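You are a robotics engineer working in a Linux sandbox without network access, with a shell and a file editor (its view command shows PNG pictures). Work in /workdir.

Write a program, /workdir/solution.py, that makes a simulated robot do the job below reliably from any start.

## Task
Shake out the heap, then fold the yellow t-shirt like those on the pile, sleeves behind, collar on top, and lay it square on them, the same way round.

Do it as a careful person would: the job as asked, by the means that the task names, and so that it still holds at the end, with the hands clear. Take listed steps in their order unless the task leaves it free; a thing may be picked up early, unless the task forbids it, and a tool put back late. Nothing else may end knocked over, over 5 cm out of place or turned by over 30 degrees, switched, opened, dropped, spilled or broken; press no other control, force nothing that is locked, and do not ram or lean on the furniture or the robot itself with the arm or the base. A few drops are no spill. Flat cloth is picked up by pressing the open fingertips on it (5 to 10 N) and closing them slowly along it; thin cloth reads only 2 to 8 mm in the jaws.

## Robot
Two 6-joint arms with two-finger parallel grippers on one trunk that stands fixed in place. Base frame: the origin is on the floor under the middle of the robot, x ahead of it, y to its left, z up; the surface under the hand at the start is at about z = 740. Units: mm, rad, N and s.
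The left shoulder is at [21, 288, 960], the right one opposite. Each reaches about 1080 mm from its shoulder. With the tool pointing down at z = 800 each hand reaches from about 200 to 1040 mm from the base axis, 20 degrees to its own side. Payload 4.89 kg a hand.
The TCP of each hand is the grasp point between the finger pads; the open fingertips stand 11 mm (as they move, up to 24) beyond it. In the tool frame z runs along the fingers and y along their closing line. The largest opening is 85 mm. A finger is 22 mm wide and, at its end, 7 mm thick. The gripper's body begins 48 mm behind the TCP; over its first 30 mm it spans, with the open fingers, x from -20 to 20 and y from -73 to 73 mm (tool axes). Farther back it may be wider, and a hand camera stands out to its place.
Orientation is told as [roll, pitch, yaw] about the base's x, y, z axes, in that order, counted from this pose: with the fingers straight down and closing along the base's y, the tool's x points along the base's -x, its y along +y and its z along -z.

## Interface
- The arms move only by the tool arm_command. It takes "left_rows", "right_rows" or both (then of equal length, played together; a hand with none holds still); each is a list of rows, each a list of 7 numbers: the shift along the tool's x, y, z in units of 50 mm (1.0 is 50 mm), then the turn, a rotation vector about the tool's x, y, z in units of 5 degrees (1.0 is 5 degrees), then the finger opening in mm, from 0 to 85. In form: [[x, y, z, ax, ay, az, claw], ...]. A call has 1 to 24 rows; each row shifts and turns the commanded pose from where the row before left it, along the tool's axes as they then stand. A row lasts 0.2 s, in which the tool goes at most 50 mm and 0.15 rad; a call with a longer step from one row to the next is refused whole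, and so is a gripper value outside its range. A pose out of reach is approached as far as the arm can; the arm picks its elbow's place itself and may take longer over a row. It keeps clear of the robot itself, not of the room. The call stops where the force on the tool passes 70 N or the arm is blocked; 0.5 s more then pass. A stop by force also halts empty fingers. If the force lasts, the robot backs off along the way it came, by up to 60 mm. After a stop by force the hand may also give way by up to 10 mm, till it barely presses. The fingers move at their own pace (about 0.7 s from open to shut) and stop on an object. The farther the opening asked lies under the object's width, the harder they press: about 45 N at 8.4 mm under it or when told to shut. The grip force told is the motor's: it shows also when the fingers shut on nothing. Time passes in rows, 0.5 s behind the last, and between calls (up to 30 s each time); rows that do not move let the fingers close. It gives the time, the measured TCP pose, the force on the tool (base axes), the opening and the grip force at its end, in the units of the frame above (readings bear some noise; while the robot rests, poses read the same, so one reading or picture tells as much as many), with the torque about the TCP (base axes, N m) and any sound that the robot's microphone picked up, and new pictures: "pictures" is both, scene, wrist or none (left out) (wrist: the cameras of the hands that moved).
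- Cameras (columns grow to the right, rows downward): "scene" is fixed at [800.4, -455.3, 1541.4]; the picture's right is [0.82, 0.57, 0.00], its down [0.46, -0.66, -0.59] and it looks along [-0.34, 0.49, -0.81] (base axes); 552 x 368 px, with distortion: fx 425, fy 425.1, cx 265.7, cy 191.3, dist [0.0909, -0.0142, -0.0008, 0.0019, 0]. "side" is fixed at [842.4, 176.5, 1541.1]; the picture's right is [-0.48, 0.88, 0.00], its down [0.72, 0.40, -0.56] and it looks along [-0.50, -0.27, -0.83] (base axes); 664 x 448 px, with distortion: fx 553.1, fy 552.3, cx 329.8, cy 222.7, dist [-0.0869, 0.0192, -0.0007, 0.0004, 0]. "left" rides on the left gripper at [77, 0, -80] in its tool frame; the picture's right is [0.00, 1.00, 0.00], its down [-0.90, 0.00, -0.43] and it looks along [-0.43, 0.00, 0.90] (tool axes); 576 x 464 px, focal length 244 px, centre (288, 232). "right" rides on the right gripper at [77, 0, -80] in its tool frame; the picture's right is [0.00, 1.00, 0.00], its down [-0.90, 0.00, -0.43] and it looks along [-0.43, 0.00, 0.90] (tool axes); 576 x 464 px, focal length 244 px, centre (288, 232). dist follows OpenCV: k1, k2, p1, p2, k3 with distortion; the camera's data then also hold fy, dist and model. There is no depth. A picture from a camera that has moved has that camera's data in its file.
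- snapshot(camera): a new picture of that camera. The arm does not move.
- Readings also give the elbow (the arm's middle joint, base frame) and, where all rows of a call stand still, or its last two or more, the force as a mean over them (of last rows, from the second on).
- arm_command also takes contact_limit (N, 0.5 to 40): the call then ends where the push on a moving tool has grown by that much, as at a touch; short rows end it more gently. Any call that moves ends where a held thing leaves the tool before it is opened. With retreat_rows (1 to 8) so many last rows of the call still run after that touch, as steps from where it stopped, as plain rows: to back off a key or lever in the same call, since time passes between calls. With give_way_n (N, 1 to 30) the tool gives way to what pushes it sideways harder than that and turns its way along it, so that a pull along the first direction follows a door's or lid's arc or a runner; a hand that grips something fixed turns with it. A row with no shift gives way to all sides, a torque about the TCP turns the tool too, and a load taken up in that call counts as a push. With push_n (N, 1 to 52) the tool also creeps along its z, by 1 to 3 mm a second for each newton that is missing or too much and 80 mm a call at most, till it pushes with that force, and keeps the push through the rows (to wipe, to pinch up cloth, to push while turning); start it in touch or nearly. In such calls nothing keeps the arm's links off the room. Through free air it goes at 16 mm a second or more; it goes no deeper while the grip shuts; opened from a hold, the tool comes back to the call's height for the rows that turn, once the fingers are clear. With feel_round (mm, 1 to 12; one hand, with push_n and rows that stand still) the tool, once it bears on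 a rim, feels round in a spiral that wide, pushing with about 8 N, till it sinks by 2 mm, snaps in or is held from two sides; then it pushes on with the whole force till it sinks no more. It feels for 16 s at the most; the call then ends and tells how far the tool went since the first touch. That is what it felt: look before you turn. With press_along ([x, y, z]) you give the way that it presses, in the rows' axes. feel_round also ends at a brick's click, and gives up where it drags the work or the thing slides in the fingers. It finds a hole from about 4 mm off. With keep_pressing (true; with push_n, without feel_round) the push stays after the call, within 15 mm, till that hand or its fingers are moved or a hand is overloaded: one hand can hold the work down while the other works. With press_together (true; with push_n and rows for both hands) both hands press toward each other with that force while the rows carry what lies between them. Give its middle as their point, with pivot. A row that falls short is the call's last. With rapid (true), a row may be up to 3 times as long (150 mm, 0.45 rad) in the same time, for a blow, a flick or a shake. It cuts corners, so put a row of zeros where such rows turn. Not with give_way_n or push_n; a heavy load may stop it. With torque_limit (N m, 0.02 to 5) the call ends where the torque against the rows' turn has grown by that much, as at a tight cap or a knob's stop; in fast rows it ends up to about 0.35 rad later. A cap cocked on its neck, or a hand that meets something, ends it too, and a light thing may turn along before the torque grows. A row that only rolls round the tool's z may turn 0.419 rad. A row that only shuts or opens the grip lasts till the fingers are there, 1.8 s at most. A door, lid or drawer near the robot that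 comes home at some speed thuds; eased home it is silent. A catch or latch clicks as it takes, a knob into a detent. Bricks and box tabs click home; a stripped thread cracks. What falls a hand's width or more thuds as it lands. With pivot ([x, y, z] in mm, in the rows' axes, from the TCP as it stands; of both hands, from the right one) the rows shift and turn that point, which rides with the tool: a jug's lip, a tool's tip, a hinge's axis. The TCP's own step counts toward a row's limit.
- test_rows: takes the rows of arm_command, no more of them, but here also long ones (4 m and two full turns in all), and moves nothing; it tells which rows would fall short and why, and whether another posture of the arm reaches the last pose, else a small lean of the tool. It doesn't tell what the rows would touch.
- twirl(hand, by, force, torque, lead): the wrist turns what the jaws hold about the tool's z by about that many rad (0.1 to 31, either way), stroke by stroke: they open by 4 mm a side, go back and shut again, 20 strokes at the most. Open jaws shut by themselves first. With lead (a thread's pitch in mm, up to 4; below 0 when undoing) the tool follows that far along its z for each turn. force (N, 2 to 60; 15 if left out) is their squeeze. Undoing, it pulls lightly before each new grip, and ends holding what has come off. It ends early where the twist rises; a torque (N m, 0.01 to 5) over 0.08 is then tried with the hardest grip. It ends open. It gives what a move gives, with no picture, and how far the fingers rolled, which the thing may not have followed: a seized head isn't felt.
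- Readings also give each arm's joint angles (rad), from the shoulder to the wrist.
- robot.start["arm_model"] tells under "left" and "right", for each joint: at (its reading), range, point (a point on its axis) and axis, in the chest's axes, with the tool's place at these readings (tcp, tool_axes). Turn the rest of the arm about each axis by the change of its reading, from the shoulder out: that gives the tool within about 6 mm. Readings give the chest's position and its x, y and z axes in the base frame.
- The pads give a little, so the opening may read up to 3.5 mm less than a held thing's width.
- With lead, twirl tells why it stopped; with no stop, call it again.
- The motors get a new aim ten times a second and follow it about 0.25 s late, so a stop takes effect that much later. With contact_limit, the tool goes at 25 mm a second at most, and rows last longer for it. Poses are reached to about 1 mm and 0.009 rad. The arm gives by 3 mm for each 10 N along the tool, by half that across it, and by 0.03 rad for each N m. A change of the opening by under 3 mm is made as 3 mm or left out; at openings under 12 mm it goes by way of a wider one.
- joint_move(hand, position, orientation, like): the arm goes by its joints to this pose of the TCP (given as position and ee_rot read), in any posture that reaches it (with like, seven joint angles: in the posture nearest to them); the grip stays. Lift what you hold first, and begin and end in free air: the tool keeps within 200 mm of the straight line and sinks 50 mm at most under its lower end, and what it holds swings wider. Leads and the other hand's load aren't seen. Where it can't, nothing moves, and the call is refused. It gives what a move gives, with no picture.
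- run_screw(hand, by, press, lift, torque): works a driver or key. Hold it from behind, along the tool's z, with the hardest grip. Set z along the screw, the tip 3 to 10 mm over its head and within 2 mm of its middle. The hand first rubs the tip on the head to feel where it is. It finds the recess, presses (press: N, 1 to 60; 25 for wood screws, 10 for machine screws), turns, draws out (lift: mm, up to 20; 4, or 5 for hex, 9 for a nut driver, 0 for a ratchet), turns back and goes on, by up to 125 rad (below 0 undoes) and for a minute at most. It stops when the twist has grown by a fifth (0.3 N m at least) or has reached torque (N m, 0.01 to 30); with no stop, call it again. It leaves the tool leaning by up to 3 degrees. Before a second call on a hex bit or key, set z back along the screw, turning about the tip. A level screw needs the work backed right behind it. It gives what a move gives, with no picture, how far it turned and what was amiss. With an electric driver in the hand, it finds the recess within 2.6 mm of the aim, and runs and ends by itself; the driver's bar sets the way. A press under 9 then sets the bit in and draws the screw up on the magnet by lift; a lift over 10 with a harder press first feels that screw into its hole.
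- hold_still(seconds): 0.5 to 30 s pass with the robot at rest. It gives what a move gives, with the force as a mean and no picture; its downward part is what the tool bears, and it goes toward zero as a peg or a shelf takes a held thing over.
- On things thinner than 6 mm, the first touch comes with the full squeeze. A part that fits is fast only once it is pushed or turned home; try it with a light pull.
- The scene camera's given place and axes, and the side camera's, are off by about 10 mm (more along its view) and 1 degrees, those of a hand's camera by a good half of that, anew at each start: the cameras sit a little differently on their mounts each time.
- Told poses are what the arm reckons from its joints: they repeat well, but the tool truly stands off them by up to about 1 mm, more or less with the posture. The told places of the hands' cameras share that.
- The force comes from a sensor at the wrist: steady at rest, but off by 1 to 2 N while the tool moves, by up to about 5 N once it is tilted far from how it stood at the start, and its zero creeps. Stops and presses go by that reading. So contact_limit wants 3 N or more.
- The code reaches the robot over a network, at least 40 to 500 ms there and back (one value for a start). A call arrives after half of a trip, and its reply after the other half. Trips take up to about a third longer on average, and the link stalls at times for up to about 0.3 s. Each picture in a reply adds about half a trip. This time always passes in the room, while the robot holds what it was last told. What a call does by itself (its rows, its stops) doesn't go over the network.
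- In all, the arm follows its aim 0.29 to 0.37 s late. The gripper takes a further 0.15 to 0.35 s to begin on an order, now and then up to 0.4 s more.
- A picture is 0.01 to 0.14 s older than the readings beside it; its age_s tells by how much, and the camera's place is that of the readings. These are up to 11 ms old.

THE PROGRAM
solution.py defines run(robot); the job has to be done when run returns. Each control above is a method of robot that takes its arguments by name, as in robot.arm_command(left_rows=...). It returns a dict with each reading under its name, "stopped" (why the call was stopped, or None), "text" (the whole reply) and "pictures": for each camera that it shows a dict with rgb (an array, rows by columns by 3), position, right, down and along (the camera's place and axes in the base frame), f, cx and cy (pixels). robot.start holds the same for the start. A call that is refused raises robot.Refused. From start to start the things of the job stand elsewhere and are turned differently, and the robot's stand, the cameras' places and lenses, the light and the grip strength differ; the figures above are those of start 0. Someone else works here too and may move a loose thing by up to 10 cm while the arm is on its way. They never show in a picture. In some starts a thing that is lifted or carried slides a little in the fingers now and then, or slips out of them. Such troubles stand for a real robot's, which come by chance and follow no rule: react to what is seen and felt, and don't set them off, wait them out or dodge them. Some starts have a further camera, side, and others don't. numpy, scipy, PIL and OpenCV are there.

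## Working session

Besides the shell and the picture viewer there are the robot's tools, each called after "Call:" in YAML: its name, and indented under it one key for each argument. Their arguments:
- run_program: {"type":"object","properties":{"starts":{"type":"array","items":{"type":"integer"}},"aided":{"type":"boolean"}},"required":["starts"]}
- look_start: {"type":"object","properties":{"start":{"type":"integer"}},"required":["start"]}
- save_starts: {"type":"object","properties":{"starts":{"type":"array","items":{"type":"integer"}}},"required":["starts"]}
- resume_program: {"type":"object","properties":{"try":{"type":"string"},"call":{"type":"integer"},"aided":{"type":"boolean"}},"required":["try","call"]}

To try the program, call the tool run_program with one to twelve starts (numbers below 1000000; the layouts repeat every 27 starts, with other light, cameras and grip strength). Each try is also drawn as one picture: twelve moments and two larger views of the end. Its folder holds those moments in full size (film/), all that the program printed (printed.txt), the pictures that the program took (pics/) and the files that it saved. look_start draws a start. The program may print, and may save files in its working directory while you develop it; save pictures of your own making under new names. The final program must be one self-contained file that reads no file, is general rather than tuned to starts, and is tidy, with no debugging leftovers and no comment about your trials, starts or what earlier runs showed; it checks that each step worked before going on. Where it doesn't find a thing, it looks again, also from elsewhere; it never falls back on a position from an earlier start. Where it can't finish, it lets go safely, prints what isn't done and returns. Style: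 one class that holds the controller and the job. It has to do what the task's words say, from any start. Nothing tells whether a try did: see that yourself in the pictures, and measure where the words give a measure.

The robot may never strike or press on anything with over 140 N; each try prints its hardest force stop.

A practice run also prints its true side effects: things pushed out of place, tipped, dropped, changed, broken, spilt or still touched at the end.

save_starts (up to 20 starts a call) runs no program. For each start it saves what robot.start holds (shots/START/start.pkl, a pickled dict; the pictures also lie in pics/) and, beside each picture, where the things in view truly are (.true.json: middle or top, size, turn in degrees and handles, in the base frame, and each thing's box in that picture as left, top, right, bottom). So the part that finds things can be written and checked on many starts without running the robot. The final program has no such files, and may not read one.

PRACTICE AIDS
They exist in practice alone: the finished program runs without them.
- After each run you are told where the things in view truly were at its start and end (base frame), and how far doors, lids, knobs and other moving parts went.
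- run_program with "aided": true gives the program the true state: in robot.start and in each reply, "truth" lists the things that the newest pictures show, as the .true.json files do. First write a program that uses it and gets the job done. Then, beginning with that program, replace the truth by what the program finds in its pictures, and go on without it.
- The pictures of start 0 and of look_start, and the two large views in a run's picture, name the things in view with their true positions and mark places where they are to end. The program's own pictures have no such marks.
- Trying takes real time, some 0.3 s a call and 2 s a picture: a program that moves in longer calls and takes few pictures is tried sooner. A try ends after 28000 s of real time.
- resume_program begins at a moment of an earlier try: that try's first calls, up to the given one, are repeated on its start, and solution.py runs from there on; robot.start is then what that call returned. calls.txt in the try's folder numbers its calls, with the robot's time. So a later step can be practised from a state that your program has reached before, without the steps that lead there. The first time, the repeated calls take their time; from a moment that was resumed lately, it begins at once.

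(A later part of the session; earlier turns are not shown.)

```bash
cd /workdir; sed -n 330,760p src/main.py
```

```text
                via[hand][:6] += self.random.uniform(-1, 1, 6) * (120, 120, 0, 0.5, 0.3, 0.3)
                via[hand][2] += self.random.uniform(0, 150)
            yield [now, via, goal]

    def travel(self, goals):
        """Take the empty hands to these poses. A hand with no goal parks."""
        best = (-np.inf, None)
        for route in self.routes({**PARK, **{hand: pose[:7] for hand, pose in goals.items()}}):
            legs = [{hand: self.swing(hand, a[hand], b[hand]) for hand in HANDS}
                    for a, b in zip(route, route[1:])]
            margin = min(self.margin(leg, PARK) for leg in legs)
            if margin > best[0] + 2:
                best = (margin, legs)
            if margin > -3:
                break
        for leg in best[1]:
            size = max(length((way[-1] - self.pose[hand])[:6] * (1, 1, 1, 250, 250, 250))
                       for hand, way in leg.items())
            every = 1 if size > 700 else 2 if size > 300 else 4
            self.glide({hand: way[every - 1::every] for hand, way in leg.items()}, 90, 0.35,
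                       rapid=True)

    def pinch(self, plan):
        """Go to the plan's first stations and pinch up the cloth at its second ones."""
        self.travel({hand: track[0] for hand, track in plan.items()})
        self.glide({hand: track[[0, 1]] for hand, track in plan.items()})
        rows = {hand: np.tile(self.pose[hand], (4, 1)) for hand in plan}
        for path in rows.values():
            path[-1, 6] = 0
        self.command(rows, push_n=7)
        self.read_poses()
        for hand in plan:
            self.pose[hand][2] -= 2
        if all(self.holds(hand) for hand in plan):
            return True
        self.glide({hand: [np.r_[self.pose[hand][:6], JAW]] for hand in plan})
        self.glide({hand: track[:1] for hand, track in plan.items()})
        return False

    def set_down(self, plan, step=35):
        """Carry the cloth through the plan; its last two stations wipe the held edge flat."""
        self.glide({hand: track[:-2] for hand, track in plan.items()}, step)
        held = all(self.holds(hand) for hand in plan)
        self.glide({hand: [np.r_[track[-3, :6], track[-2, 6]]] for hand, track in plan.items()})
        self.glide({hand: track[-2:-1] for hand, track in plan.items()}, 15)
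        self.glide({hand: track[-1:] for hand, track in plan.items()})
        return held

    def slide(self, plan):
        """Press the fingertips on the cloth and take it along over the table."""
        self.travel({hand: track[0] for hand, track in plan.items()})
        self.glide({hand: track[1:2] for hand, track in plan.items()})
        paths = self.in_rows({hand: track[[1, 1, 1, 1, 2, 3, 4]] for hand, track in plan.items()},
                             30, 0.14)
        self.command({hand: path[:24] for hand, path in paths.items()}, push_n=SLIDE_PUSH)
        self.read_poses()
        self.glide({hand: track[5:] for hand, track in plan.items()})

    def let_go(self):
        """Lower whatever is held, open the hands and lift them clear."""
        self.read_poses()
        for opening, height in ((None, CRUISE), (JAW, None), (JAW, CRUISE)):
            ways = {}
            for hand in HANDS:
                pose = self.pose[hand].copy()
                if opening is None and self.holds(hand):
                    pose[2] = min(pose[2], TABLE + height)
                elif opening and height:
                    pose[2] = max(pose[2], TABLE + height)
                elif opening:
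                    pose[6] = max(pose[6], opening)
                ways[hand] = [pose]
            try:
                self.command({hand: path[:24]
                              for hand, path in self.in_rows(ways, 30, 0.14).items()})
            except (RuntimeError, self.robot.Refused) as trouble:
                print('While letting go:', trouble)

    # ------------------------------------------------------------------ planning

    def postures(self, hand, track):
        """The ways that a hand may lean at each station, cheapest first, or None."""
        track = track.copy()
        outward = heading(track[0, :2] - BASE[hand][:2])
        track[:, 3] += outward + wrap(track[0, 3] - outward) - track[0, 3]
        rolls = (abs(LEANS[:, 1]) < 1e-6) & (length(LEANS) < 0.7)
        station, lean = np.nonzero((track[:, 7:] > PRESSED) | rolls)
        poses = track[station, :7]
        poses[:, 4:6] += turned(LEANS[lean], poses[:, 3])
        margins, balls = self.arm(hand, poses)
        costs = (length(LEANS[lean]) / np.maximum(track[station, 7], 0.35)) ** 2
        costs += np.maximum(0, 1 - margins / 25)
        usable = (margins > 0) & (length(poses[:, 4:6]) < 1.2)
        choices = []
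        for index in range(len(track)):
            found = np.flatnonzero(usable & (station == index))
            if not len(found):
                return None
            found = found[np.argsort(costs[found])[:16]]
            choices.append((costs[found], poses[found], balls[found]))
        return choices

    def pair_up(self, choices):
        """The cheapest postures, station by station, that keep the arms apart."""
        total, poses = 0, []
        for station in zip(*choices):
            costs, picks = station[0][0], [0] * len(station)
            if len(station) == 2:
                (own, _, balls), (other, _, others) = station
                costs = own[:1] + other[:1]
                if self.gaps(balls[:1], others[:1])[0, 0] < 30:
                    gaps = self.gaps(balls, others)
                    costs = own[:, None] + other + np.maximum(0, 1 - gaps / 30)
                    costs[gaps < 4] = np.inf
                    picks = np.unravel_index(costs.argmin(), costs.shape)
            total += costs.min()
            if total == np.inf:
                return np.inf, None
            poses.append([choice[1][pick] for choice, pick in zip(station, picks)])
        return total, np.array(poses).transpose(1, 0, 2)

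    def arrange(self, tracks, turns=2, hands=None):
        """Share tracks out to the hands, each turned as suits it best: (cost, plan)."""
        best = (np.inf, None)
        for order in [hands] if hands else itertools.permutations(HANDS, len(tracks)):
            options = []
            for hand, track in zip(order, tracks):
                found = []
                for turn in np.arange(turns) * 2 * np.pi / turns:
                    choices = self.postures(hand, track + np.eye(8)[3] * turn)
                    if choices:
                        extra = 1.5 * np.sin(turn) ** 2
                        found.append((sum(c[0][0] for c in choices) + extra, extra, choices))
                options.append(sorted(found, key=lambda option: option[0])[:3])
                if not found:
                    break
            for option in itertools.product(*options):
                least, extra, choices = zip(*option)
                if sum(least) < best[0]:
                    cost, poses = self.pair_up(choices)
                    if cost + sum(extra) < best[0] and self.is_clear(dict(zip(order, poses))):
                        best = (cost + sum(extra), dict(zip(order, poses)))
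        return best

    @staticmethod
    def track(start, way, stations):
        """A track along `way`; each station is (distance, height, lean, opening, freedom)."""
        distance, height, lean, opening, freedom = np.array(stations, float).T
        return np.c_[start + np.outer(distance, way), TABLE + height,
                     np.full(len(height), heading(np.array(way)) + np.pi / 2),
                     -np.outer(lean, way), opening, freedom]

    @staticmethod
    def placed(frame, tracks):
        tracks = np.array(tracks)
        tracks[..., :2] = to_world(frame, tracks[..., :2])
        tracks[..., 3] += frame[2]
        tracks[..., 4:6] = turned(tracks[..., 4:6], frame[2])
        return tracks

    @staticmethod
    def pick_up(floor=0, opening=JAW):
        return [(0, CRUISE, 0, opening, PRESSED), (0, floor + 5, 0, opening, PRESSED)]

    @staticmethod
    def put_down(distance, floor=0, opening=22):
        return [(distance, floor + 11, LAND_LEAN, 0, LANDING),
                (distance + SWEEP[0], floor + SWEEP[1], SWEEP[2], opening, LANDING),
                (distance + SWEEP[0], floor + CRUISE, SWEEP[2], opening, FREE)]

    def fold_track(self, start, way, distance, floor):
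        """Take an edge over a low arc and put it down that far along `way`."""
        arc = [(distance * along, 8 + floor * along + distance * up, LAND_LEAN * along, 0, FREE)
               for along, up in ARC]
        return self.track(start, way, self.pick_up() + arc + self.put_down(distance, floor))

    def flap_track(self, point):
        """A track in the shirt's frame that folds this point of a side over onto the back."""
        beyond = abs(point[1]) - self.pile['size'][1] / 2
        return self.fold_track(point, (0, -np.sign(point[1])), max(2 * beyond - 30, beyond),
                               10 if point[0] > LENGTH / 2 else 4)

    def side_fold(self, side):
        return np.array([self.flap_track(point * (1, side)) for point in (HEM_CORNER, CUFF)])

    def top_fold(self, shoulders=(LENGTH - 22,) * 2, hems=(0, 0)):
        """Tracks in the shirt's frame that bring the shoulders over onto the hem."""
        return np.array([
            self.fold_track((shoulder - SHOULDER_INSET, side * SHOULDER_HOLD), (-1, 0),
                            shoulder - SHOULDER_INSET - hem - SHOULDER_LANDING, 8)
            for side, shoulder, hem in zip((1, -1), shoulders, hems)])

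    def packet_frame(self, frame):
        """Where the top fold will leave the folded shirt."""
        return np.r_[to_world(frame, (LENGTH / 2 - 30, 0)), frame[2] + np.pi]

    def lay_tracks(self, offsets, drop):
        """Tracks in the frame of the held edge that lay hanging cloth out behind the hands."""
        stations = [(-drop - 20, drop, 0, 0, FREE), (90 - drop, drop + 30, 0, 0, FREE),
                    (-drop / 2, drop * 0.46, 0.1, 0, FREE), (-70, 48, LAND_LEAN, 0, FREE)]
        return np.array([self.track((0, offset), (-1, 0), stations + self.put_down(-15))
                         for offset in offsets])

    def lifted(self, grips, onward, spin):
        """Put before `onward` the stations that pinch at `grips` and turn by `spin` on the way."""
        start, end = grips[:, :2].mean(0), onward[:, 0, :2].mean(0)
        tracks = []
        for grip, rest in zip(grips, onward):
            way = direction(grip[2])
            rise = rest[0, 2] - TABLE
            track = self.track(grip[:2], way, self.pick_up(*grip[3:]) + [
                (0, max(rise * up, grip[3] + 90), 0, 0, FREE) for up in (0.3, 0.8, 1, 1)])
            for station, part in zip(track[2:], (0, 0.25, 0.5, 0.75)):
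                station[:2] = start + (end - start) * part
                station[:2] += turned(grip[:2] - start, spin * part)
                station[3] += spin * part
            rest = rest.copy()
            rest[:, 3] = track[0, 3] + spin
            tracks.append(np.vstack([track, rest]))
        return np.array(tracks)

    @staticmethod
    def scoop(frame):
        """Stages that work a finger in under a corner of the folded shirt and grip it."""
        slant = (SCOOP_JAW / 2 + 7) * np.sin(SCOOP_LEAN) - 2
        return np.c_[np.tile(frame, (4, 1)), [
            (SCOOP_RUN, CRUISE, SCOOP_JAW), (SCOOP_RUN, slant, SCOOP_JAW), (0, slant, SCOOP_JAW),
            (0, 13, 0)]]

    def climb(self, side, goal):
        """Stages that draw the folded shirt cornerwise up onto the pile and leave it there."""
        top = self.pile['top'] - TABLE
        stages = [(*to_world(goal, DIAGONAL * (part, part * side)), goal[2], 0, top + above, 0)
                  for part, above in CLIMB]
        return np.array(stages + [(*goal, back, top + above, 30) for back, above in RETREAT])

    def corner_tips(self, grip, stages):
        """Where the fingertips are at each stage, and which way they point."""
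        _, side, skew, _ = grip
        pointing = stages[:, 2] - side * skew
        hold = (SCOOP_INSET, side * (self.pile['size'][1] / 2 - SCOOP_INSET))
        return to_world(stages[:, :3], hold) - stages[:, 3:4] * direction(pointing), pointing

    def slanted(self, grip, stages):
        """Poses for these stages, as near the usual slant as is in reach: (cost, poses)."""
        hand, roll = grip[0], grip[3]
        tips, pointing = self.corner_tips(grip, stages)
        yaws = pointing + roll * np.pi / 2
        outward = heading(tips[0] - BASE[hand][:2])
        yaws += outward + wrap(yaws[0] - outward) - yaws[0]
        poses = np.c_[tips, TABLE + stages[:, 4], yaws, 0 * tips, stages[:, 5]]
        weights = np.select([stages[:, 5] == SCOOP_JAW, stages[:, 5] > 0], [20, 0.3], 1)
        costs = np.full(len(stages), np.inf)
        for slants in (SLANTS[:1], SLANTS):
            todo = np.flatnonzero(costs > 0)
            trials = np.tile(poses[todo], (len(slants), 1, 1))
            trials[..., 4:6] = turned(slants[:, None], pointing[todo])
            margins = self.arm(hand, trials.reshape(-1, 7))[0].reshape(len(slants), -1)
            extra = np.outer((((slants - SLANTS[0]) / (0.45, 0.3)) ** 2).sum(1), weights[todo])
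            extra = np.where(margins < -6, np.inf, extra + np.maximum(0, 0.2 - margins / 30))
            costs[todo], poses[todo] = extra.min(0), trials[extra.argmin(0), range(len(todo))]
            if not costs.any():
                break
        return costs.sum(), poses

    def stacking_grips(self):
        """The grips that reach the pile, with their costs, best first."""
        costs = []
        for grip in itertools.product(HANDS, (1, -1), SCOOP_SKEWS, (1, -1)):
            cost, poses = self.slanted(grip, self.climb(grip[1], self.pile['frame']))
            if cost < np.inf and self.is_clear({grip[0]: poses}):
                costs.append((cost + 3 * (grip[2] - SCOOP_SKEWS[0]) ** 2, grip))
        return [(cost, grip) for cost, grip in sorted(costs)[:14] if cost < min(costs)[0] + 7]

    def ways_to_pile(self, hand, side, frame, goal):
        """Ways to drag the folded shirt by its corner from frame to goal, with their costs."""
        size = self.pile['size']
        half = np.array([size[0] / 2, 0])
        first, last = [np.r_[to_world(end, half), end[2]] for end in (frame, goal)]
        knots = np.linspace(first, last, 4) + np.zeros((4000, 1, 1))
        spins = wrap(last[2] - first[2]) + 2 * np.pi * self.random.integers(-1, 2, len(knots))
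        knots[..., 2] = first[2] + np.outer(spins, np.linspace(0, 1, 4))
        knots[:, 1:3] += (self.random.normal(size=(len(knots), 2, 3)) * (170, 170, 0.9)
                          * self.random.uniform(0.1, 1, (len(knots), 1, 1)))
        shares = [np.interp(np.linspace(0, 3, 16), range(4), row) for row in np.eye(4)]
        ways = np.einsum('nkd,ks->nsd', knots[abs(spins) < 4.5], shares)
        steps = turned(np.diff(ways[..., :2], axis=1), -ways[:, 1:, 2])
        pushes = np.maximum(0, steps @ (DIAGONAL * (1, side)) / length(DIAGONAL))
        ways[..., :2] = to_world(ways, -half)
        outline = dotted([np.array([(0, 1), (2, 1), (2, -1), (0, -1), (0, 1)]) * size / 2], 100)
        points = to_world(ways[:, :, None], outline)
        room = np.minimum(self.from_edges(points) + 15, self.from_pile(points) - 10)[:, 1:-1]
        room = room.min((1, 2))
        wrists = length(to_world(ways, (-130, side * 170)) - BASE[hand][:2])
        costs = (length(np.diff(points, axis=1)).mean(2) + PUSH_COST * pushes).sum(1) / 200
        costs += (np.maximum(0, np.maximum(wrists - 880, 220 - wrists)) / 150).sum(1)
        costs += np.maximum(0, 1 - room / 25)
        order = [index for index in np.argsort(costs) if room[index] > 0][:25]
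        return zip(costs[order], ways[order, 1:-1])

    def plan_stacking(self, frame, goal):
        """One hand scoops up a corner, drags it behind the pile and draws it up: (cost, plan)."""
        start, top = self.scoop(frame), self.pile['top'] - TABLE
        grips = [(cost + self.slanted(grip, start)[0], grip) for cost, grip in self.pile['grips']]
        best = (np.inf, None)
        for hand, side in dict.fromkeys(grip[:2] for least, grip in grips if least < np.inf):
            end = self.climb(side, goal)
            for effort, way in self.ways_to_pile(hand, side, frame, end[0, :3]):
                end[:, 2] = way[-1, 2] + wrap(goal[2] - way[-1, 2])
                way = np.c_[way, np.zeros((len(way), 3))]
                for least, grip in grips:
                    if grip[:2] == (hand, side) and effort + least < best[0]:
                        tips, pointing = self.corner_tips(grip, way)
                        apart = self.from_pile(tips - 60 * direction(pointing))
                        way[:, 4] = np.interp(apart, (55, 110), (top + 12, 13))
                        cost, poses = self.slanted(grip, np.vstack([start, way, end]))
                        cost += effort + 3 * (grip[2] - SCOOP_SKEWS[0]) ** 2
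                        if cost < best[0] and self.is_clear({hand: poses}):
                            best = (cost, {hand: poses})
        return best

    def plan_side(self, frame, tracks):
        """Plan a side fold for both hands at once, or else its first pinch: (cost, plan)."""
        tracks = self.placed(frame, tracks)
        cost, plan = self.arrange(tracks)
        if cost > SOLO_COST:
            costs, plans = zip(*[self.arrange([track]) for track in tracks])
            if SOLO_COST + sum(costs) < cost:
                return SOLO_COST + sum(costs), plans[SOLO_FIRST]
        return cost, plan

    def side_cost(self, frame, side):
        return self.plan_side(frame, self.side_fold(side))[0]

    def top_cost(self, frame):
        """How awkward the top fold is in this frame, and the scooping up after it."""
        cost = self.arrange(self.placed(frame, self.top_fold()))[0]
        if cost == np.inf:
            return cost
        scoop, best = self.scoop(self.packet_frame(frame)), np.inf
        for extra, grip in self.pile['grips']:
            extra -= self.pile['grips'][0][0]
            if extra < best:
                best = min(best, extra + self.slanted(grip, scoop)[0])
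        return cost + best

    def folding_cost(self, frame):
        """How awkward it is to fold a shirt that lies flat in this frame."""
        cost = sum(self.side_cost(frame, side) for side in (1, -1))
        return cost + min(self.top_cost(frame), 3 * SLIDE_COST) if cost < np.inf else cost

    @staticmethod
    def strain(frames, tracks, orders=(HANDS, HANDS[::-1])):
        """A rough measure, for each frame, of how far from easy reach these tracks lie."""
        points = to_world(frames[:, None, None], tracks[..., :2])
        return np.min([sum((((length(points[:, k] - BASE[hand][:2]) - 620) / 260) ** 4).mean(1)
                           for k, hand in enumerate(order)) for order in orders], 0)

    def room_for(self, frames, outline):
        points = to_world(frames[:, None], dotted([outline + outline[:1]], 90))
        return np.minimum(self.from_edges(points), self.from_pile(points) - 30).min(1)

    def plan_slide(self, frame):
        """Plan how to slide the strip to where the top fold is easier: (goal, plan), or None."""
        half = self.pile['size'][1] / 2
        outline = [(0, half), (LENGTH, half), (LENGTH, -half), (0, -half)]
        best = (self.top_cost(frame) - SLIDE_COST, None)
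        presses = np.array([(28, 0), (LENGTH - 45, 0)])
        shifts = np.arange(-270, 271, 30)
        moves = np.stack(np.meshgrid(shifts, shifts, np.radians(range(-70, 71, 10))), -1)
        middle = np.r_[to_world(frame, (LENGTH / 2, 0)), frame[2]]
        ways = middle + moves.reshape(-1, 1, 3) * np.linspace(0, 1, 4)[:, None]
        ways[..., :2] = to_world(ways, (-LENGTH / 2, 0))
        steps = to_frame(frame, to_world(ways[:, -1:], presses)) - presses
        sizes = length(steps).max(1) / 80
        room = np.minimum(self.room_for(ways[:, -1], outline), self.room_for(ways[:, 2], outline))
        ranks = sizes + self.strain(ways[:, -1], self.top_fold()[:, [1, 5]]) + 1000 * (room < 5)
        for index in np.argsort(ranks)[:min(150, (room >= 5).sum())]:
            way = ways[index, [0, 0, 1, 2, 3, 3]]
            cost = sizes[index] + (self.top_cost(way[-1]) if sizes[index] < best[0] else np.inf)
            if cost < best[0]:
                extra, plan = self.arrange([
                    np.c_[to_world(way, press), TABLE + np.array([CRUISE, 12, 12, 12, 12, 110]),
                          way[:, 2], np.tile((0, 0, 12, 0.6), (6, 1))] for press in presses], 4)
                if cost + extra / 2 < best[0]:
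                    best = (cost + extra / 2, (way[-1], plan))
        return best[1]

    def plan_lay(self, grips, flips, by_hem, to_fold):
        """Choose hands for the grips and a place to lay the shirt out that suits the next step."""
        span = length(grips[0, :2] - grips[-1, :2]) if by_hem else CUFF_SPAN
        offsets = np.array([0.5, -0.5] if len(grips) == 2 else [0]) * span
        drop = LENGTH + 25 if by_hem else 410
        lays = [self.lay_tracks(offsets * (-1 if flip else 1), drop) for flip in flips]
        outline = FLAT_OUTLINE if by_hem else [(0, 215), (340, 170), (340, -170), (0, -215)]
        hem = np.array([self.track((0 if by_hem else 265, side * 140), (1, 0), self.pick_up())
                        for side in (1, -1)])
        frames = np.stack(np.meshgrid(np.arange(210, 1100, 25), np.arange(-700, 800, 25),
                                      np.arange(36) * np.pi / 18), -1).reshape(-1, 3)
        frames = frames[self.from_edges(frames[:, :2]) > 15]
        frames = frames[self.room_for(frames, list(lays[0][:, 1, :2])) > 10]
        room = self.room_for(frames, outline)
        frames, cramped = frames[room > 10], np.maximum(0, 1 - room[room > 10] / 50) * 3
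        if to_fold:
            later = sum(np.minimum(self.strain(frames, tracks[:, [1, 5]]), cap) for tracks, cap in (
                (self.side_fold(1), SOLO_COST), (self.side_fold(-1), SOLO_COST),
                (self.top_fold(), 2 * SLIDE_COST)))
        else:
            strains = np.sort([self.strain(frames, hem, [order])
                               for order in (HANDS, HANDS[::-1])], 0)
            later = strains[0] + np.minimum(strains[1], SLIDE_COST)

        def next_cost(frame):
            if to_fold:
                return self.folding_cost(frame)
            one, other = sorted(self.arrange(self.placed(frame, hem), 2, order)[0]
                                for order in (HANDS, HANDS[::-1]))
            return 2 * one + min(2 * other, 2 * SLIDE_COST)

        best = (np.inf, None)
        for hands in itertools.permutations(HANDS, len(grips)):
            effort, pinch = self.arrange([self.track(grip[:2], direction(grip[2]), self.pick_up())
                                          for grip in grips], 2 if by_hem else 8, hands)
            if pinch is None:
                continue
            held = grips.copy()
            held[:, 2] = [track[0, 3] - np.pi / 2 for track in pinch.values()]
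            ranks = np.array([cramped + later + self.strain(frames, lay[:, [0, 4]], [hands]) / 2
                              for lay in lays])
            ranks += self.random.uniform(0, 1.5, ranks.shape)
            found = 0
```

```bash
cd /workdir; sed -n 760,1300p src/main.py
```

```text
            found = 0
            for flat in np.argsort(ranks, axis=None)[:300]:
                which, index = np.unravel_index(flat, ranks.shape)
                onward = self.placed(frames[index], lays[which])
                line = heading(onward[0, 0, :2] - onward[-1, 0, :2])
                tracks = self.lifted(held, onward, wrap(line - heading(held[0, :2] - held[-1, :2])))
                cost, plan = self.arrange(tracks, 2, hands)
                found += plan is not None
                cost = cost / 2 + cramped[index]
                if cost < best[0]:
                    cost += next_cost(frames[index])
                if cost < best[0]:
                    best = (cost, dict(plan=plan, tracks=tracks, frame=frames[index], cost=cost))
                if found > 40 and best[1]:
                    break
        return best[1]

    # ------------------------------------------------------------------ seeing

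    def picture(self, hand):
        """A picture from a hand's camera, white-balanced, with the fingers blanked out."""
        shot = self.robot.snapshot(camera=hand)
        self.state = shot if hand + '_position' in shot else self.state
        return self.view(hand, shot['pictures'][hand])

    @staticmethod
    def view(hand, picture):
        colour = picture['rgb'].astype(np.float32)
        clear = cv2.fillPoly(np.ones(colour.shape[:2], np.uint8), [FINGERS_IN_PICTURE], 0)
        top = colour.max(2)
        pale = colour[(clear > 0) & (colour.min(2) > 0.78 * top) & (top > 110) & (top < 250)]
        if len(pale) > 500:
            colour /= np.median(pale / pale.mean(1, keepdims=True), 0)
        colour[clear == 0] = np.nan
        return dict(hand=hand, colour=colour, clear=clear, focal=picture['f'],
                    grey=cv2.cvtColor(picture['rgb'], cv2.COLOR_RGB2GRAY),
                    middle=np.array([picture['cx'], picture['cy']]),
                    position=np.array(picture['position'], float),
                    axes=np.c_[picture['right'], picture['down'], picture['along']])

    @staticmethod
    def mounted(view, mount):
        """The camera's place and axes once the error of its mount is taken out."""
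        return (view['position'] + view['axes'] @ mount[:3] * 5,
                view['axes'] @ Rotation.from_rotvec(mount[3:] * 0.008).as_matrix())

    def pixels(self, view, points, height):
        position, axes = self.mounted(view, self.mounts[view['hand']])
        rays = (np.insert(points, 2, height, axis=-1) - position) @ axes
        depth = np.maximum(rays[..., 2:], 1)
        return (rays[..., :2] / depth * view['focal'] + view['middle']).clip(-9999, 9999)

    def from_above(self, views, grid, height):
        """What each view shows on a level grid; NaN where it cannot see."""
        return np.array([
            cv2.remap(view['colour'], self.pixels(view, grid, height).astype(np.float32), None,
                      cv2.INTER_LINEAR, borderValue=(np.nan,) * 3) for view in views])

    @staticmethod
    def hue_and_strength(colour):
        hsv = cv2.cvtColor(np.nan_to_num(colour).astype(np.float32) / 255, cv2.COLOR_RGB2HSV)
        return hsv[..., 0], hsv[..., 1] * (hsv[..., 2] > 0.12)

    def calibrate(self, views):
        """Find how the hand cameras sit, from features that several views share."""
        sift, features = cv2.SIFT_create(500, contrastThreshold=0.015), []
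        for view in views:
            spots, descriptors = sift.detectAndCompute(view['grey'], view['clear'])
            rays = (np.array([spot.pt for spot in spots]) + 0.25 - view['middle']) / view['focal']
            rays = np.c_[rays, np.ones(len(rays))]
            features.append((rays / length(rays)[:, None], descriptors))
        matches = np.array([
            (i, j, *features[i][0][a.queryIdx], *features[j][0][a.trainIdx])
            for i, j in itertools.combinations(range(len(views)), 2)
            for a, b in cv2.BFMatcher().knnMatch(features[i][1], features[j][1], 2)
            if a.distance < 0.72 * b.distance])
        first, second = matches[:, :2].astype(int).T

        def misses(mounts):
            mounts = dict(zip(HANDS, mounts.reshape(2, 6)))
            places, axes = map(np.array, zip(*[self.mounted(v, mounts[v['hand']]) for v in views]))
            a = np.einsum('nij,nj->ni', axes[first], matches[:, 2:5])
            b = np.einsum('nij,nj->ni', axes[second], matches[:, 5:])
            base = places[second] - places[first]
            scale = np.hypot(length(np.cross(base, a)), length(np.cross(base, b)))
            return views[0]['focal'] * (base * np.cross(a, b)).sum(1) / scale

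        mounts = np.zeros(12)
        for limit, scale in ((14, 2), (3, 0.7), (1.5, 0.5)):
            keep = abs(misses(mounts)) < limit
            mounts = least_squares(lambda m: np.r_[misses(m)[keep], 0.5 * m], mounts,
                                   loss='cauchy', f_scale=scale).x
        self.mounts = dict(zip(HANDS, mounts.reshape(2, 6)))

    def find_table(self, grid, layers, inside):
        """Fit a rectangle to the edges that all views see in the same place at table height."""
        light = np.log(layers.mean(3) + 10)
        fall = np.stack([np.nan_to_num(np.nanmedian(np.roll(light, 1, k) - np.roll(light, -1, k), 0))
                         for k in (2, 1)], -1)
        edge = length(fall) > 0.04
        points, weights = grid[edge] - inside, np.minimum(length(fall[edge]) / 0.12, 1)
        normals = fall[edge] / length(fall[edge])[:, None]

        def votes(angle, allowed=True):
            use = (normals @ direction(angle) > 0.94) & allowed
            counts = np.histogram(points[use] @ direction(angle), np.arange(40, 1600, 5),
                                  weights=weights[use])[0]
            return np.convolve(counts, np.ones(3), 'same')

        quarters = np.arange(4) * np.pi / 2
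        angles = quarters + max(np.radians(np.arange(0, 90, 0.5)),
                                key=lambda a: sum(votes(a + q).max() for q in quarters))
        outward, distance = direction(angles), np.full(4, 1600.0)
        for k in (0, 1, 2, 3) * 2:
            between = (points @ outward[[k - 1, k - 3]].T < distance[[k - 1, k - 3]]).all(1)
            count = votes(angles[k], between)
            distance[k] = 42.5 + 5 * count.argmax() if count.max() > 120 else 1600
        self.edges = np.c_[outward, distance + outward @ inside]
        shoulders = np.array([BASE[hand][:2] for hand in HANDS])
        self.walls = self.edges[self.edges[:, 2] > (outward @ shoulders.T).max(1) + 260]

    def survey(self, views):
        """Find the table and, roughly, the pile and the heap. Gives the pile's place or None."""
        self.calibrate(views)
        grid = grid_around((700, 0), 1100, 5.0)
        layers = self.from_above(views, grid, TABLE)
        hue, strength = self.hue_and_strength(np.nanmedian(layers, 0))

        def densest(mask):
            share = cv2.blur(mask.astype(np.float32), (36, 36))
            return grid.reshape(-1, 2)[share.argmax()] if share.max() > 0.12 else None

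        pile = densest((abs(hue - BLUE) < 30) & (strength > 0.2))
        if pile is not None:
            self.find_table(grid, layers, pile)
            self.shirt_place = densest((strength > 0.28) & (self.from_edges(grid) > 10)
                                       & (length(grid - pile) > 230))
        return pile

    def look_around(self):
        """Look over the room with both hands until the pile and the heap are found."""
        views = [self.view(hand, self.robot.start['pictures'][hand]) for hand in HANDS]
        middle = (self.pose['left'][1] + self.pose['right'][1]) / 2
        for shift in (0, -200, 200):
            across = dict(left=min(middle + shift + 220, 450), right=middle + shift - 220)
            across['right'] = min(across['right'], across['left'] - 400)
            for x, z, yaw, lean in ((520, 1156, 0, 0), (560, 1156, 0.87, 0.26),
                                    (560, 1156, -0.87, 0.26), (590, 1000, 0, -0.35)):
                self.travel({hand: np.r_[x, across[hand], z, yaw, lean * direction(yaw), 85]
                             for hand in HANDS})
                self.robot.hold_still(seconds=0.5)
                views += [self.picture(hand) for hand in HANDS]
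            pile = self.survey(views)
            if pile is not None and self.shirt_place is not None and self.find_pile(pile):
                return
        raise RuntimeError('the heap and the pile were not both found')

    def look_at(self, place):
        """Two views of this place from above, taken from opposite sides."""
        options = []
        for hand in HANDS:
            away = place - BASE[hand][:2]
            for far in (770, 660, 550):
                spot = BASE[hand][:2] + direction(heading(away)) * np.clip(length(away), 430, far)
                track = np.array([np.r_[spot - 60 * direction(yaw), TABLE + 370, yaw, 0, 0, 85, 0.3]
                                  for yaw in heading(away) + np.array([-1, 1]) * np.pi / 2])
                cost, plan = self.arrange([track], 1, (hand,))
                options.append((cost + length(spot - place) / 50 + length(away) / 1000, plan))
        plan = min(options, key=lambda option: option[0])[1]
        if plan is None:
            raise RuntimeError('there is no room to look from')
        (hand, poses), = plan.items()
        views = []
        for pose in sorted(poses, key=lambda pose: abs(pose[3] - self.pose[hand][3])):
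            self.travel({hand: pose})
            self.state = self.robot.hold_still(seconds=0.5)
            self.read_poses()
            views.append(self.picture(hand))
        return views

    def coloured(self, views, grid, heights, least):
        """Where all views see coloured cloth at all these heights, and the colours at the last."""
        mask = np.ones(grid.shape[:2], bool)
        for height in heights:
            layers = self.from_above(views, grid, height)
            for layer in layers:
                strong = (self.hue_and_strength(layer)[1] > least).astype(np.uint8)
                strong = cv2.morphologyEx(strong, cv2.MORPH_CLOSE, PALE_BAND)
                mask &= (strong > 0) | np.isnan(layer[..., 0])
        colour = np.nanmean(layers, 0)
        return mask & ~np.isnan(colour[..., 0]), colour

    @staticmethod
    def blob(mask, telling):
        """The piece of the mask that has most of the telling cells, with its holes filled."""
        mask = ndimage.binary_opening(ndimage.binary_closing(mask, iterations=2), iterations=1)
        pieces = ndimage.label(mask)[0]
        counts = np.bincount(pieces[telling & mask], minlength=2)
        return ndimage.binary_fill_holes(pieces == counts.argmax()) if counts.max() > 300 else None

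    def find_pile(self, place):
        for _ in range(3):
            pile = self.measure_pile(self.look_at(place), place, BLUE)
            if pile is None:
                return False
            middle = to_world(pile['frame'], (pile['size'][0] / 2, 0))
            if length(middle - place) < 110:
                self.pile = pile
                pile['grips'] = self.stacking_grips()
                return True
            place = middle
        return False

    def measure_pile(self, views, place, plain_hue):
        """The pile's height, size and frame; its collar is at the plain end."""
        grid = grid_around(place, 300, CELL)
        on_table = self.from_edges(grid) > 0

        def footprint(top):
            mask, colour = self.coloured(views, grid, (TABLE + 6, top), 0.13)
            hue, strength = self.hue_and_strength(colour)
            return self.blob(mask & on_table, abs(hue - plain_hue) < 25), hue

        mask = footprint(TABLE + 30)[0]
        if mask is None:
            return None

        def mismatch(height):
            layers = self.from_above(views, grid[mask][None, ::5], height)
            tints = layers / layers.sum(-1, keepdims=True)
            return np.nanmean(abs(tints[0] - tints[1]))

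        top = min(np.arange(TABLE + 10, TABLE + 130, 2), key=mismatch)
        mask, hue = footprint(top - 6)
        if mask is None:
            return None
        middle, sides, angle = cv2.minAreaRect(grid[mask].astype(np.float32))
        angle = np.radians(angle) + (np.pi / 2 if sides[1] > sides[0] else 0)
        plain = grid[mask & (abs(hue - plain_hue) < 15)].mean(0) - middle
        angle += np.pi * (plain @ direction(angle) < 0)
        cells = turned(grid[mask], -angle)
        low, high = np.percentile(cells, 0.3, axis=0) - 4, np.percentile(cells, 99.7, axis=0) + 4
        frame = np.r_[turned((low[0], (low[1] + high[1]) / 2), angle), angle]
        return dict(frame=frame, size=high - low, top=top)

    def measure_shirt(self, views, place, height):
        """The shirt's shape on the table, or None."""
        grid = grid_around(place, 440, CELL)
        mask, colour = self.coloured(views, grid, (TABLE + height,), 0.21)
        hue, _ = self.hue_and_strength(colour)
        yellow = abs(hue - YELLOW) < 12
        mask &= (self.from_edges(grid) > 6) | yellow
        mask = self.blob(mask & (self.from_pile(grid) > 18), yellow)
        if mask is None:
            return None
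        depth = ndimage.distance_transform_edt(mask) - ndimage.distance_transform_edt(~mask)
        return dict(cells=grid[mask], printed=(abs(hue - YELLOW) > 22)[mask], origin=grid[0, 0],
                    depth=ndimage.gaussian_filter(depth, 1) * CELL, colour=colour)

    def find_shirt(self, height=3):
        """Look where the shirt should be and, failing that, all round there."""
        places = [self.shirt_place] + [self.shirt_place + 330 * direction(angle)
                                       for angle in np.arange(6) * np.pi / 3]
        for place in places:
            for _ in range(3 * int(self.from_edges(place) > -50)):
                shape = self.measure_shirt(self.look_at(place), place, height)
                if shape is None:
                    break
                self.shirt_place = (shape['cells'].min(0) + shape['cells'].max(0)) / 2
                if length(self.shirt_place - place) < 90:
                    return shape
                place = self.shirt_place
        raise RuntimeError('the shirt is not to be seen')

    @staticmethod
    def depth(shape, points):
        """How far these points lie inside the shape."""
        cells = (points - shape['origin']) / CELL
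        return ndimage.map_coordinates(shape['depth'], cells.T[::-1], order=1, mode='nearest')

    def fit(self, shape, edges, frame):
        """Move the frame until these edges lie on the outline: (frame, each point's miss)."""
        points, unit = dotted(edges, 10), np.array([1, 1, 1 / 150])
        result = least_squares(
            lambda x: self.depth(shape, to_world(frame + x * unit, points)), np.full(3, 0.5),
            loss='soft_l1', f_scale=3, diff_step=None, max_nfev=40)
        return frame + result.x * unit, abs(result.fun)

    @staticmethod
    def corners(shape):
        hull = cv2.convexHull(shape['cells'].astype(np.float32))
        return cv2.approxPolyDP(hull, 9, True)[:, 0].astype(float)

    @staticmethod
    def print_share(shape, frame, along, half_width):
        a, u = to_frame(frame, shape['cells']).T
        inside = (a > along[0]) & (a < along[1]) & (abs(u) < half_width)
        return shape['printed'][inside].mean() if inside.any() else 1.0

    def find_hem(self, shape):
        """The frame of a plain, straight edge as wide as the shirt with square corners, or None."""
        best = (6.5, None)
        for a, b in itertools.permutations(self.corners(shape), 2):
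            frame = np.r_[(a + b) / 2, heading(b - a) + np.pi / 2]
            if abs(length(b - a) - 2 * HALF_WIDTH) > 50:
                continue
            if to_frame(frame, shape['cells'])[:, 0].min() < -30:
                continue
            frame, misses = self.fit(shape, HEM_EDGES, frame)
            if misses.mean() < best[0] and self.print_share(shape, frame, (5, 50), 140) < 0.05:
                best = (misses.mean(), frame)
        return best[1]

    @staticmethod
    def farthest(cells, way, among):
        """The middle of the cells, among these, that lie farthest that way."""
        cells = cells[among]
        if not len(cells):
            raise RuntimeError('the shirt is not shaped as expected')
        reach = cells @ (np.array(way) / length(np.array(way)))
        return cells[reach > reach.max() - 3].mean(0)

    def cuffs(self, shape, frame):
        cells = to_frame(frame, shape['cells'])
        return np.array([self.farthest(cells, (0.3, side), cells[:, 0] > 0.55 * cells[:, 0].max())
                         for side in (1, -1)])

    # ------------------------------------------------------------------ the job

    def shake_and_lay(self, lay, stretch):
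        """Lift the shirt, draw it taut, shake it and lay it out."""
        plan, hands = lay['plan'], tuple(lay['plan'])
        if not self.pinch(plan):
            return False
        self.glide({hand: plan[hand][2:5 if stretch else 7] for hand in hands})
        if stretch and all(self.holds(hand) for hand in hands):
            plan = self.draw_taut(lay)
        if stretch:
            self.glide({hand: plan[hand][5:7] for hand in hands})
        self.glide({hand: plan[hand][[7, 7, 6, 6] * SHAKES] for hand in hands}, 140, 0.42,
                   rapid=True)
        self.state = self.robot.hold_still(seconds=SETTLE)
        self.shirt_place = to_world(lay['frame'], (190, 0))
        return self.set_down({hand: plan[hand][8:] for hand in hands}, 40)

    def draw_taut(self, lay):
        """Move the hands apart until the cloth pulls, and give the plan for that width."""
        hands, tracks = tuple(lay['plan']), np.array(list(lay['plan'].values()))
        middles = tracks[..., :2].mean(0)

        def spread(width):
            wide = tracks.copy()
            away = tracks[..., :2] - middles
            wide[:, 4:, :2] = (middles + away / length(away)[..., None] * width / 2)[:, 4:]
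            wide = np.dstack([wide, lay['tracks'][..., 7]])
            wide[..., 4:6] = lay['tracks'][..., 4:6]
            return self.arrange(wide, 1, hands)[1]

        start = length(tracks[0, 4, :2] - tracks[1, 4, :2])
        for width in CUFF_SPAN - np.array([0, 25, 50]):
            plan = spread(width) if width > start else None
            if plan:
                self.glide({hand: plan[hand][4:5] for hand in hands}, 6, 0.02, contact_limit=3)
                break
        width = length(self.pose['left'][:2] - self.pose['right'][:2])
        for slack in (8, 30, 60):
            plan = spread(width - slack)
            if plan:
                return plan
        raise RuntimeError('there is no room to lay the shirt out')

    def hang_by_hem(self, shape, frame):
        cells = to_frame(frame, shape['cells'])
        grips = []
        for side in (1, -1):
            across = self.farthest(cells, (0, side), cells[:, 0] < 20)[1] - side * HEM_HOLD
            edge = self.farthest(cells, (-1, 0), abs(cells[:, 1] - across) < 10)[0]
            grips.append(np.r_[to_world(frame, (edge + HEM_INSET, across)), frame[2], 0, JAW])
        face_up = self.print_share(shape, frame, (110, 160), 70) > 0.4
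        lay = self.plan_lay(np.array(grips), [face_up], True, True)
        if lay is None or lay['cost'] > 30:
            lay = self.plan_lay(np.array(grips), [False, True], True, False) or lay
        return lay is not None and self.shake_and_lay(lay, False) is not None

    def hang_by_corners(self, shape, pairs):
        """Shake the shirt out by the first of these pairs of corners that both hands reach."""
        middle = shape['cells'].mean(0)
        for points in list(pairs[:6]) + [[point] for point in self.corners(shape)]:
            inward = heading(middle - np.array(points))
            grips = np.c_[points + CORNER_INSET * direction(inward), inward,
                          np.tile((0, JAW), (len(points), 1))]
            lay = self.plan_lay(grips, [False, True][:len(points)], False, False)
            if lay:
                return self.shake_and_lay(lay, len(points) == 2)
        raise RuntimeError('the shirt is out of reach')

    def corner_pairs(self, shape, fresh):
        """Pairs of corners: the farthest apart for a fresh heap, later on neighbouring ones."""
        pairs = [np.array(pair) for pair in itertools.combinations(self.corners(shape), 2)]
        spans = np.array([length(a - b) for a, b in pairs])
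        middle = shape['cells'].mean(0)
        merit = np.array([length(pair - middle).sum() for pair in pairs]) + spans
        if not fresh:
            merit += self.random.uniform(0, 120, len(pairs)) - 3 * np.maximum(0, spans - 360)
        return [pairs[k] for k in np.argsort(-merit) if spans[k] > 130]

    def body_lies_flat(self, shape, frame):
        frame, misses = self.fit(shape, BODY_EDGES, frame)
        cells = to_frame(frame, shape['cells'])
        top = self.farthest(cells, (1, 0), abs(cells[:, 1]) < 90)
        return (misses.mean() < 5 and top[0] > LENGTH - 22 and shape['printed'].mean() < 0.02)

    def shake_out(self):
        """Shake the shirt out until it lies flat on its front: (shape, frame)."""
        shaken = hem_rounds = 0
        for _ in range(MAX_LAYS):
            shape = self.find_shirt()
            frame = self.find_hem(shape)
            if frame is not None and shaken and self.body_lies_flat(shape, frame):
                frame = self.fit(shape, BODY_EDGES, frame)[0]
                cuffs = self.cuffs(shape, frame)
                if self.folding_cost(frame) < np.inf and abs(cuffs[:, 1]).min() > HALF_WIDTH + 18:
                    return shape, frame
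            if frame is not None and hem_rounds < 3 and self.hang_by_hem(shape, frame):
                hem_rounds += 1
            else:
                pairs = self.corner_pairs(shape, not shaken)
                if frame is not None:
                    pairs.insert(0, to_world(frame, self.cuffs(shape, frame)))
                self.hang_by_corners(shape, pairs)
                hem_rounds = 0
            shaken += 1
        raise RuntimeError('the shirt would not lie flat')

    def fold(self, plan):
        if plan is None:
            raise RuntimeError('a fold is out of reach')
        if not self.pinch(plan):
            return False
        self.set_down({hand: track[2:] for hand, track in plan.items()})
        return True

    def follow(self, frame, edges, height):
        """Find the shirt near this frame and fit these edges to it: (shape, frame)."""
        self.shirt_place = to_world(frame, (LENGTH / 2, 0))
        shape = self.find_shirt(height)
        return shape, self.fit(shape, [edges], frame)[0]

    def follow_strip(self, frame):
        half = self.pile['size'][1] / 2
        return self.follow(frame, [(370, half), (0, half), (0, -half), (370, -half)], 8)

    def flaps(self, shape, frame, side):
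        """Tracks for what still juts out on this side: hem corner and cuff, or else the rest."""
        cells = to_frame(frame, shape['cells'])
        edge = self.farthest(cells, (0, side), abs(cells[:, 0] - HEM_CORNER[0]) < 10)[1]
        cuff = self.cuffs(shape, frame)[int(side < 0)] - (4, side * CUFF_INSET)
        rest = self.farthest(cells, (0, side), cells[:, 0] > HEM_CORNER[0])
        for points in ([(HEM_CORNER[0], edge), cuff], [rest]):
            tracks = [self.flap_track(point) for point in points
                      if side * point[1] > self.pile['size'][1] / 2 + JUT]
            if tracks:
                return tracks
        return None

    def fold_sides(self, shape, frame):
        """Fold both sides with their sleeves onto the back, which leaves a strip."""
        sides = sorted((1, -1), key=lambda side: self.side_cost(frame, side))
        for side, other in zip(sides, (HALF_WIDTH + 1, self.pile['size'][1] / 2 + 2)):
            edges = [(0, side * 60), (0, -side * other), (220, -side * other)]
            for _ in range(MAX_PINCHES):
                tracks = self.flaps(shape, frame, side)
                if tracks is None:
                    break
                self.fold(self.plan_side(frame, tracks)[1])
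                shape, frame = self.follow(frame, edges, 4)
        half = self.pile['size'][1] / 2
        return shape, self.fit(shape, [[(370, half), (0, half), (0, -half), (370, -half)]], frame)[0]

    def fold_top(self, shape, frame):
        """Fold the collar end over, which leaves the front on top. Gives the fold's frame."""
        for _ in range(3):
            move = self.plan_slide(frame)
            if move is None:
                break
            self.slide(move[1])
            shape, frame = self.follow_strip(move[0])
        for _ in range(3):
            cells = to_frame(frame, shape['cells'])
            shoulders, hems = [
                [self.farthest(cells, (way, 0), abs(cells[:, 1] - side * SHOULDER_HOLD) < 6)[0]
                 for side in (1, -1)] for way in (1, -1)]
            if self.fold(self.arrange(self.placed(frame, self.top_fold(shoulders, hems)))[1]):
                return self.packet_frame(frame)
            shape, frame = self.follow_strip(frame)
        raise RuntimeError('the shoulders could not be pinched')

    def find_packet(self, frame):
        """The frame and the size of the folded shirt that lies near this frame."""
        self.shirt_place = to_world(frame, (self.pile['size'][0] / 2, 0))
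        shape, half = self.find_shirt(20), self.pile['size'][1] / 2
        frame = self.fit(shape, [[(180, half), (0, half), (0, -half), (180, -half)]], frame)[0]
        low, high = np.percentile(to_frame(frame, shape['cells']), (2, 98), axis=0)
        return frame, (high - low) / 0.96

    def pile_middle(self):
        return to_world(self.pile['frame'], (self.pile['size'][0] / 2, 0))

    def stack(self, frame):
        frame, size = self.find_packet(frame)
        if not self.find_pile(self.pile_middle()):
            raise RuntimeError('the pile is not to be seen')
        spare = np.clip(self.pile['size'][0] - size[0], -10, 24)
        goal = np.r_[to_world(self.pile['frame'], (spare / 2, 0)), self.pile['frame'][2]]
        plan = self.plan_stacking(frame, goal)[1]
        if plan is None:
            raise RuntimeError('the pile is out of reach')
        (hand, poses), = plan.items()
        self.travel({hand: poses[0]})
        self.glide({hand: poses[1:2]})
        self.glide({hand: poses[2:3]}, 10)
        self.glide({hand: poses[3:4]})
        if not self.holds(hand):
            raise RuntimeError('the folded shirt could not be gripped')
        self.glide({hand: poses[4:-len(RETREAT)]}, 30)
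        self.glide({hand: poses[-len(RETREAT):][:1]})
        self.glide({hand: poses[1 - len(RETREAT):]}, 30)
        return self.measure_pile(self.look_at(self.pile_middle()), self.pile_middle(), YELLOW)

    def run(self):
        try:
            self.look_around()
            self.stack(self.fold_top(*self.fold_sides(*self.shake_out())))
            self.travel({})
        except (RuntimeError, self.robot.Refused) as trouble:
            print('Not done:', trouble)
            self.let_go()


def run(robot):
    with warnings.catch_warnings():
```

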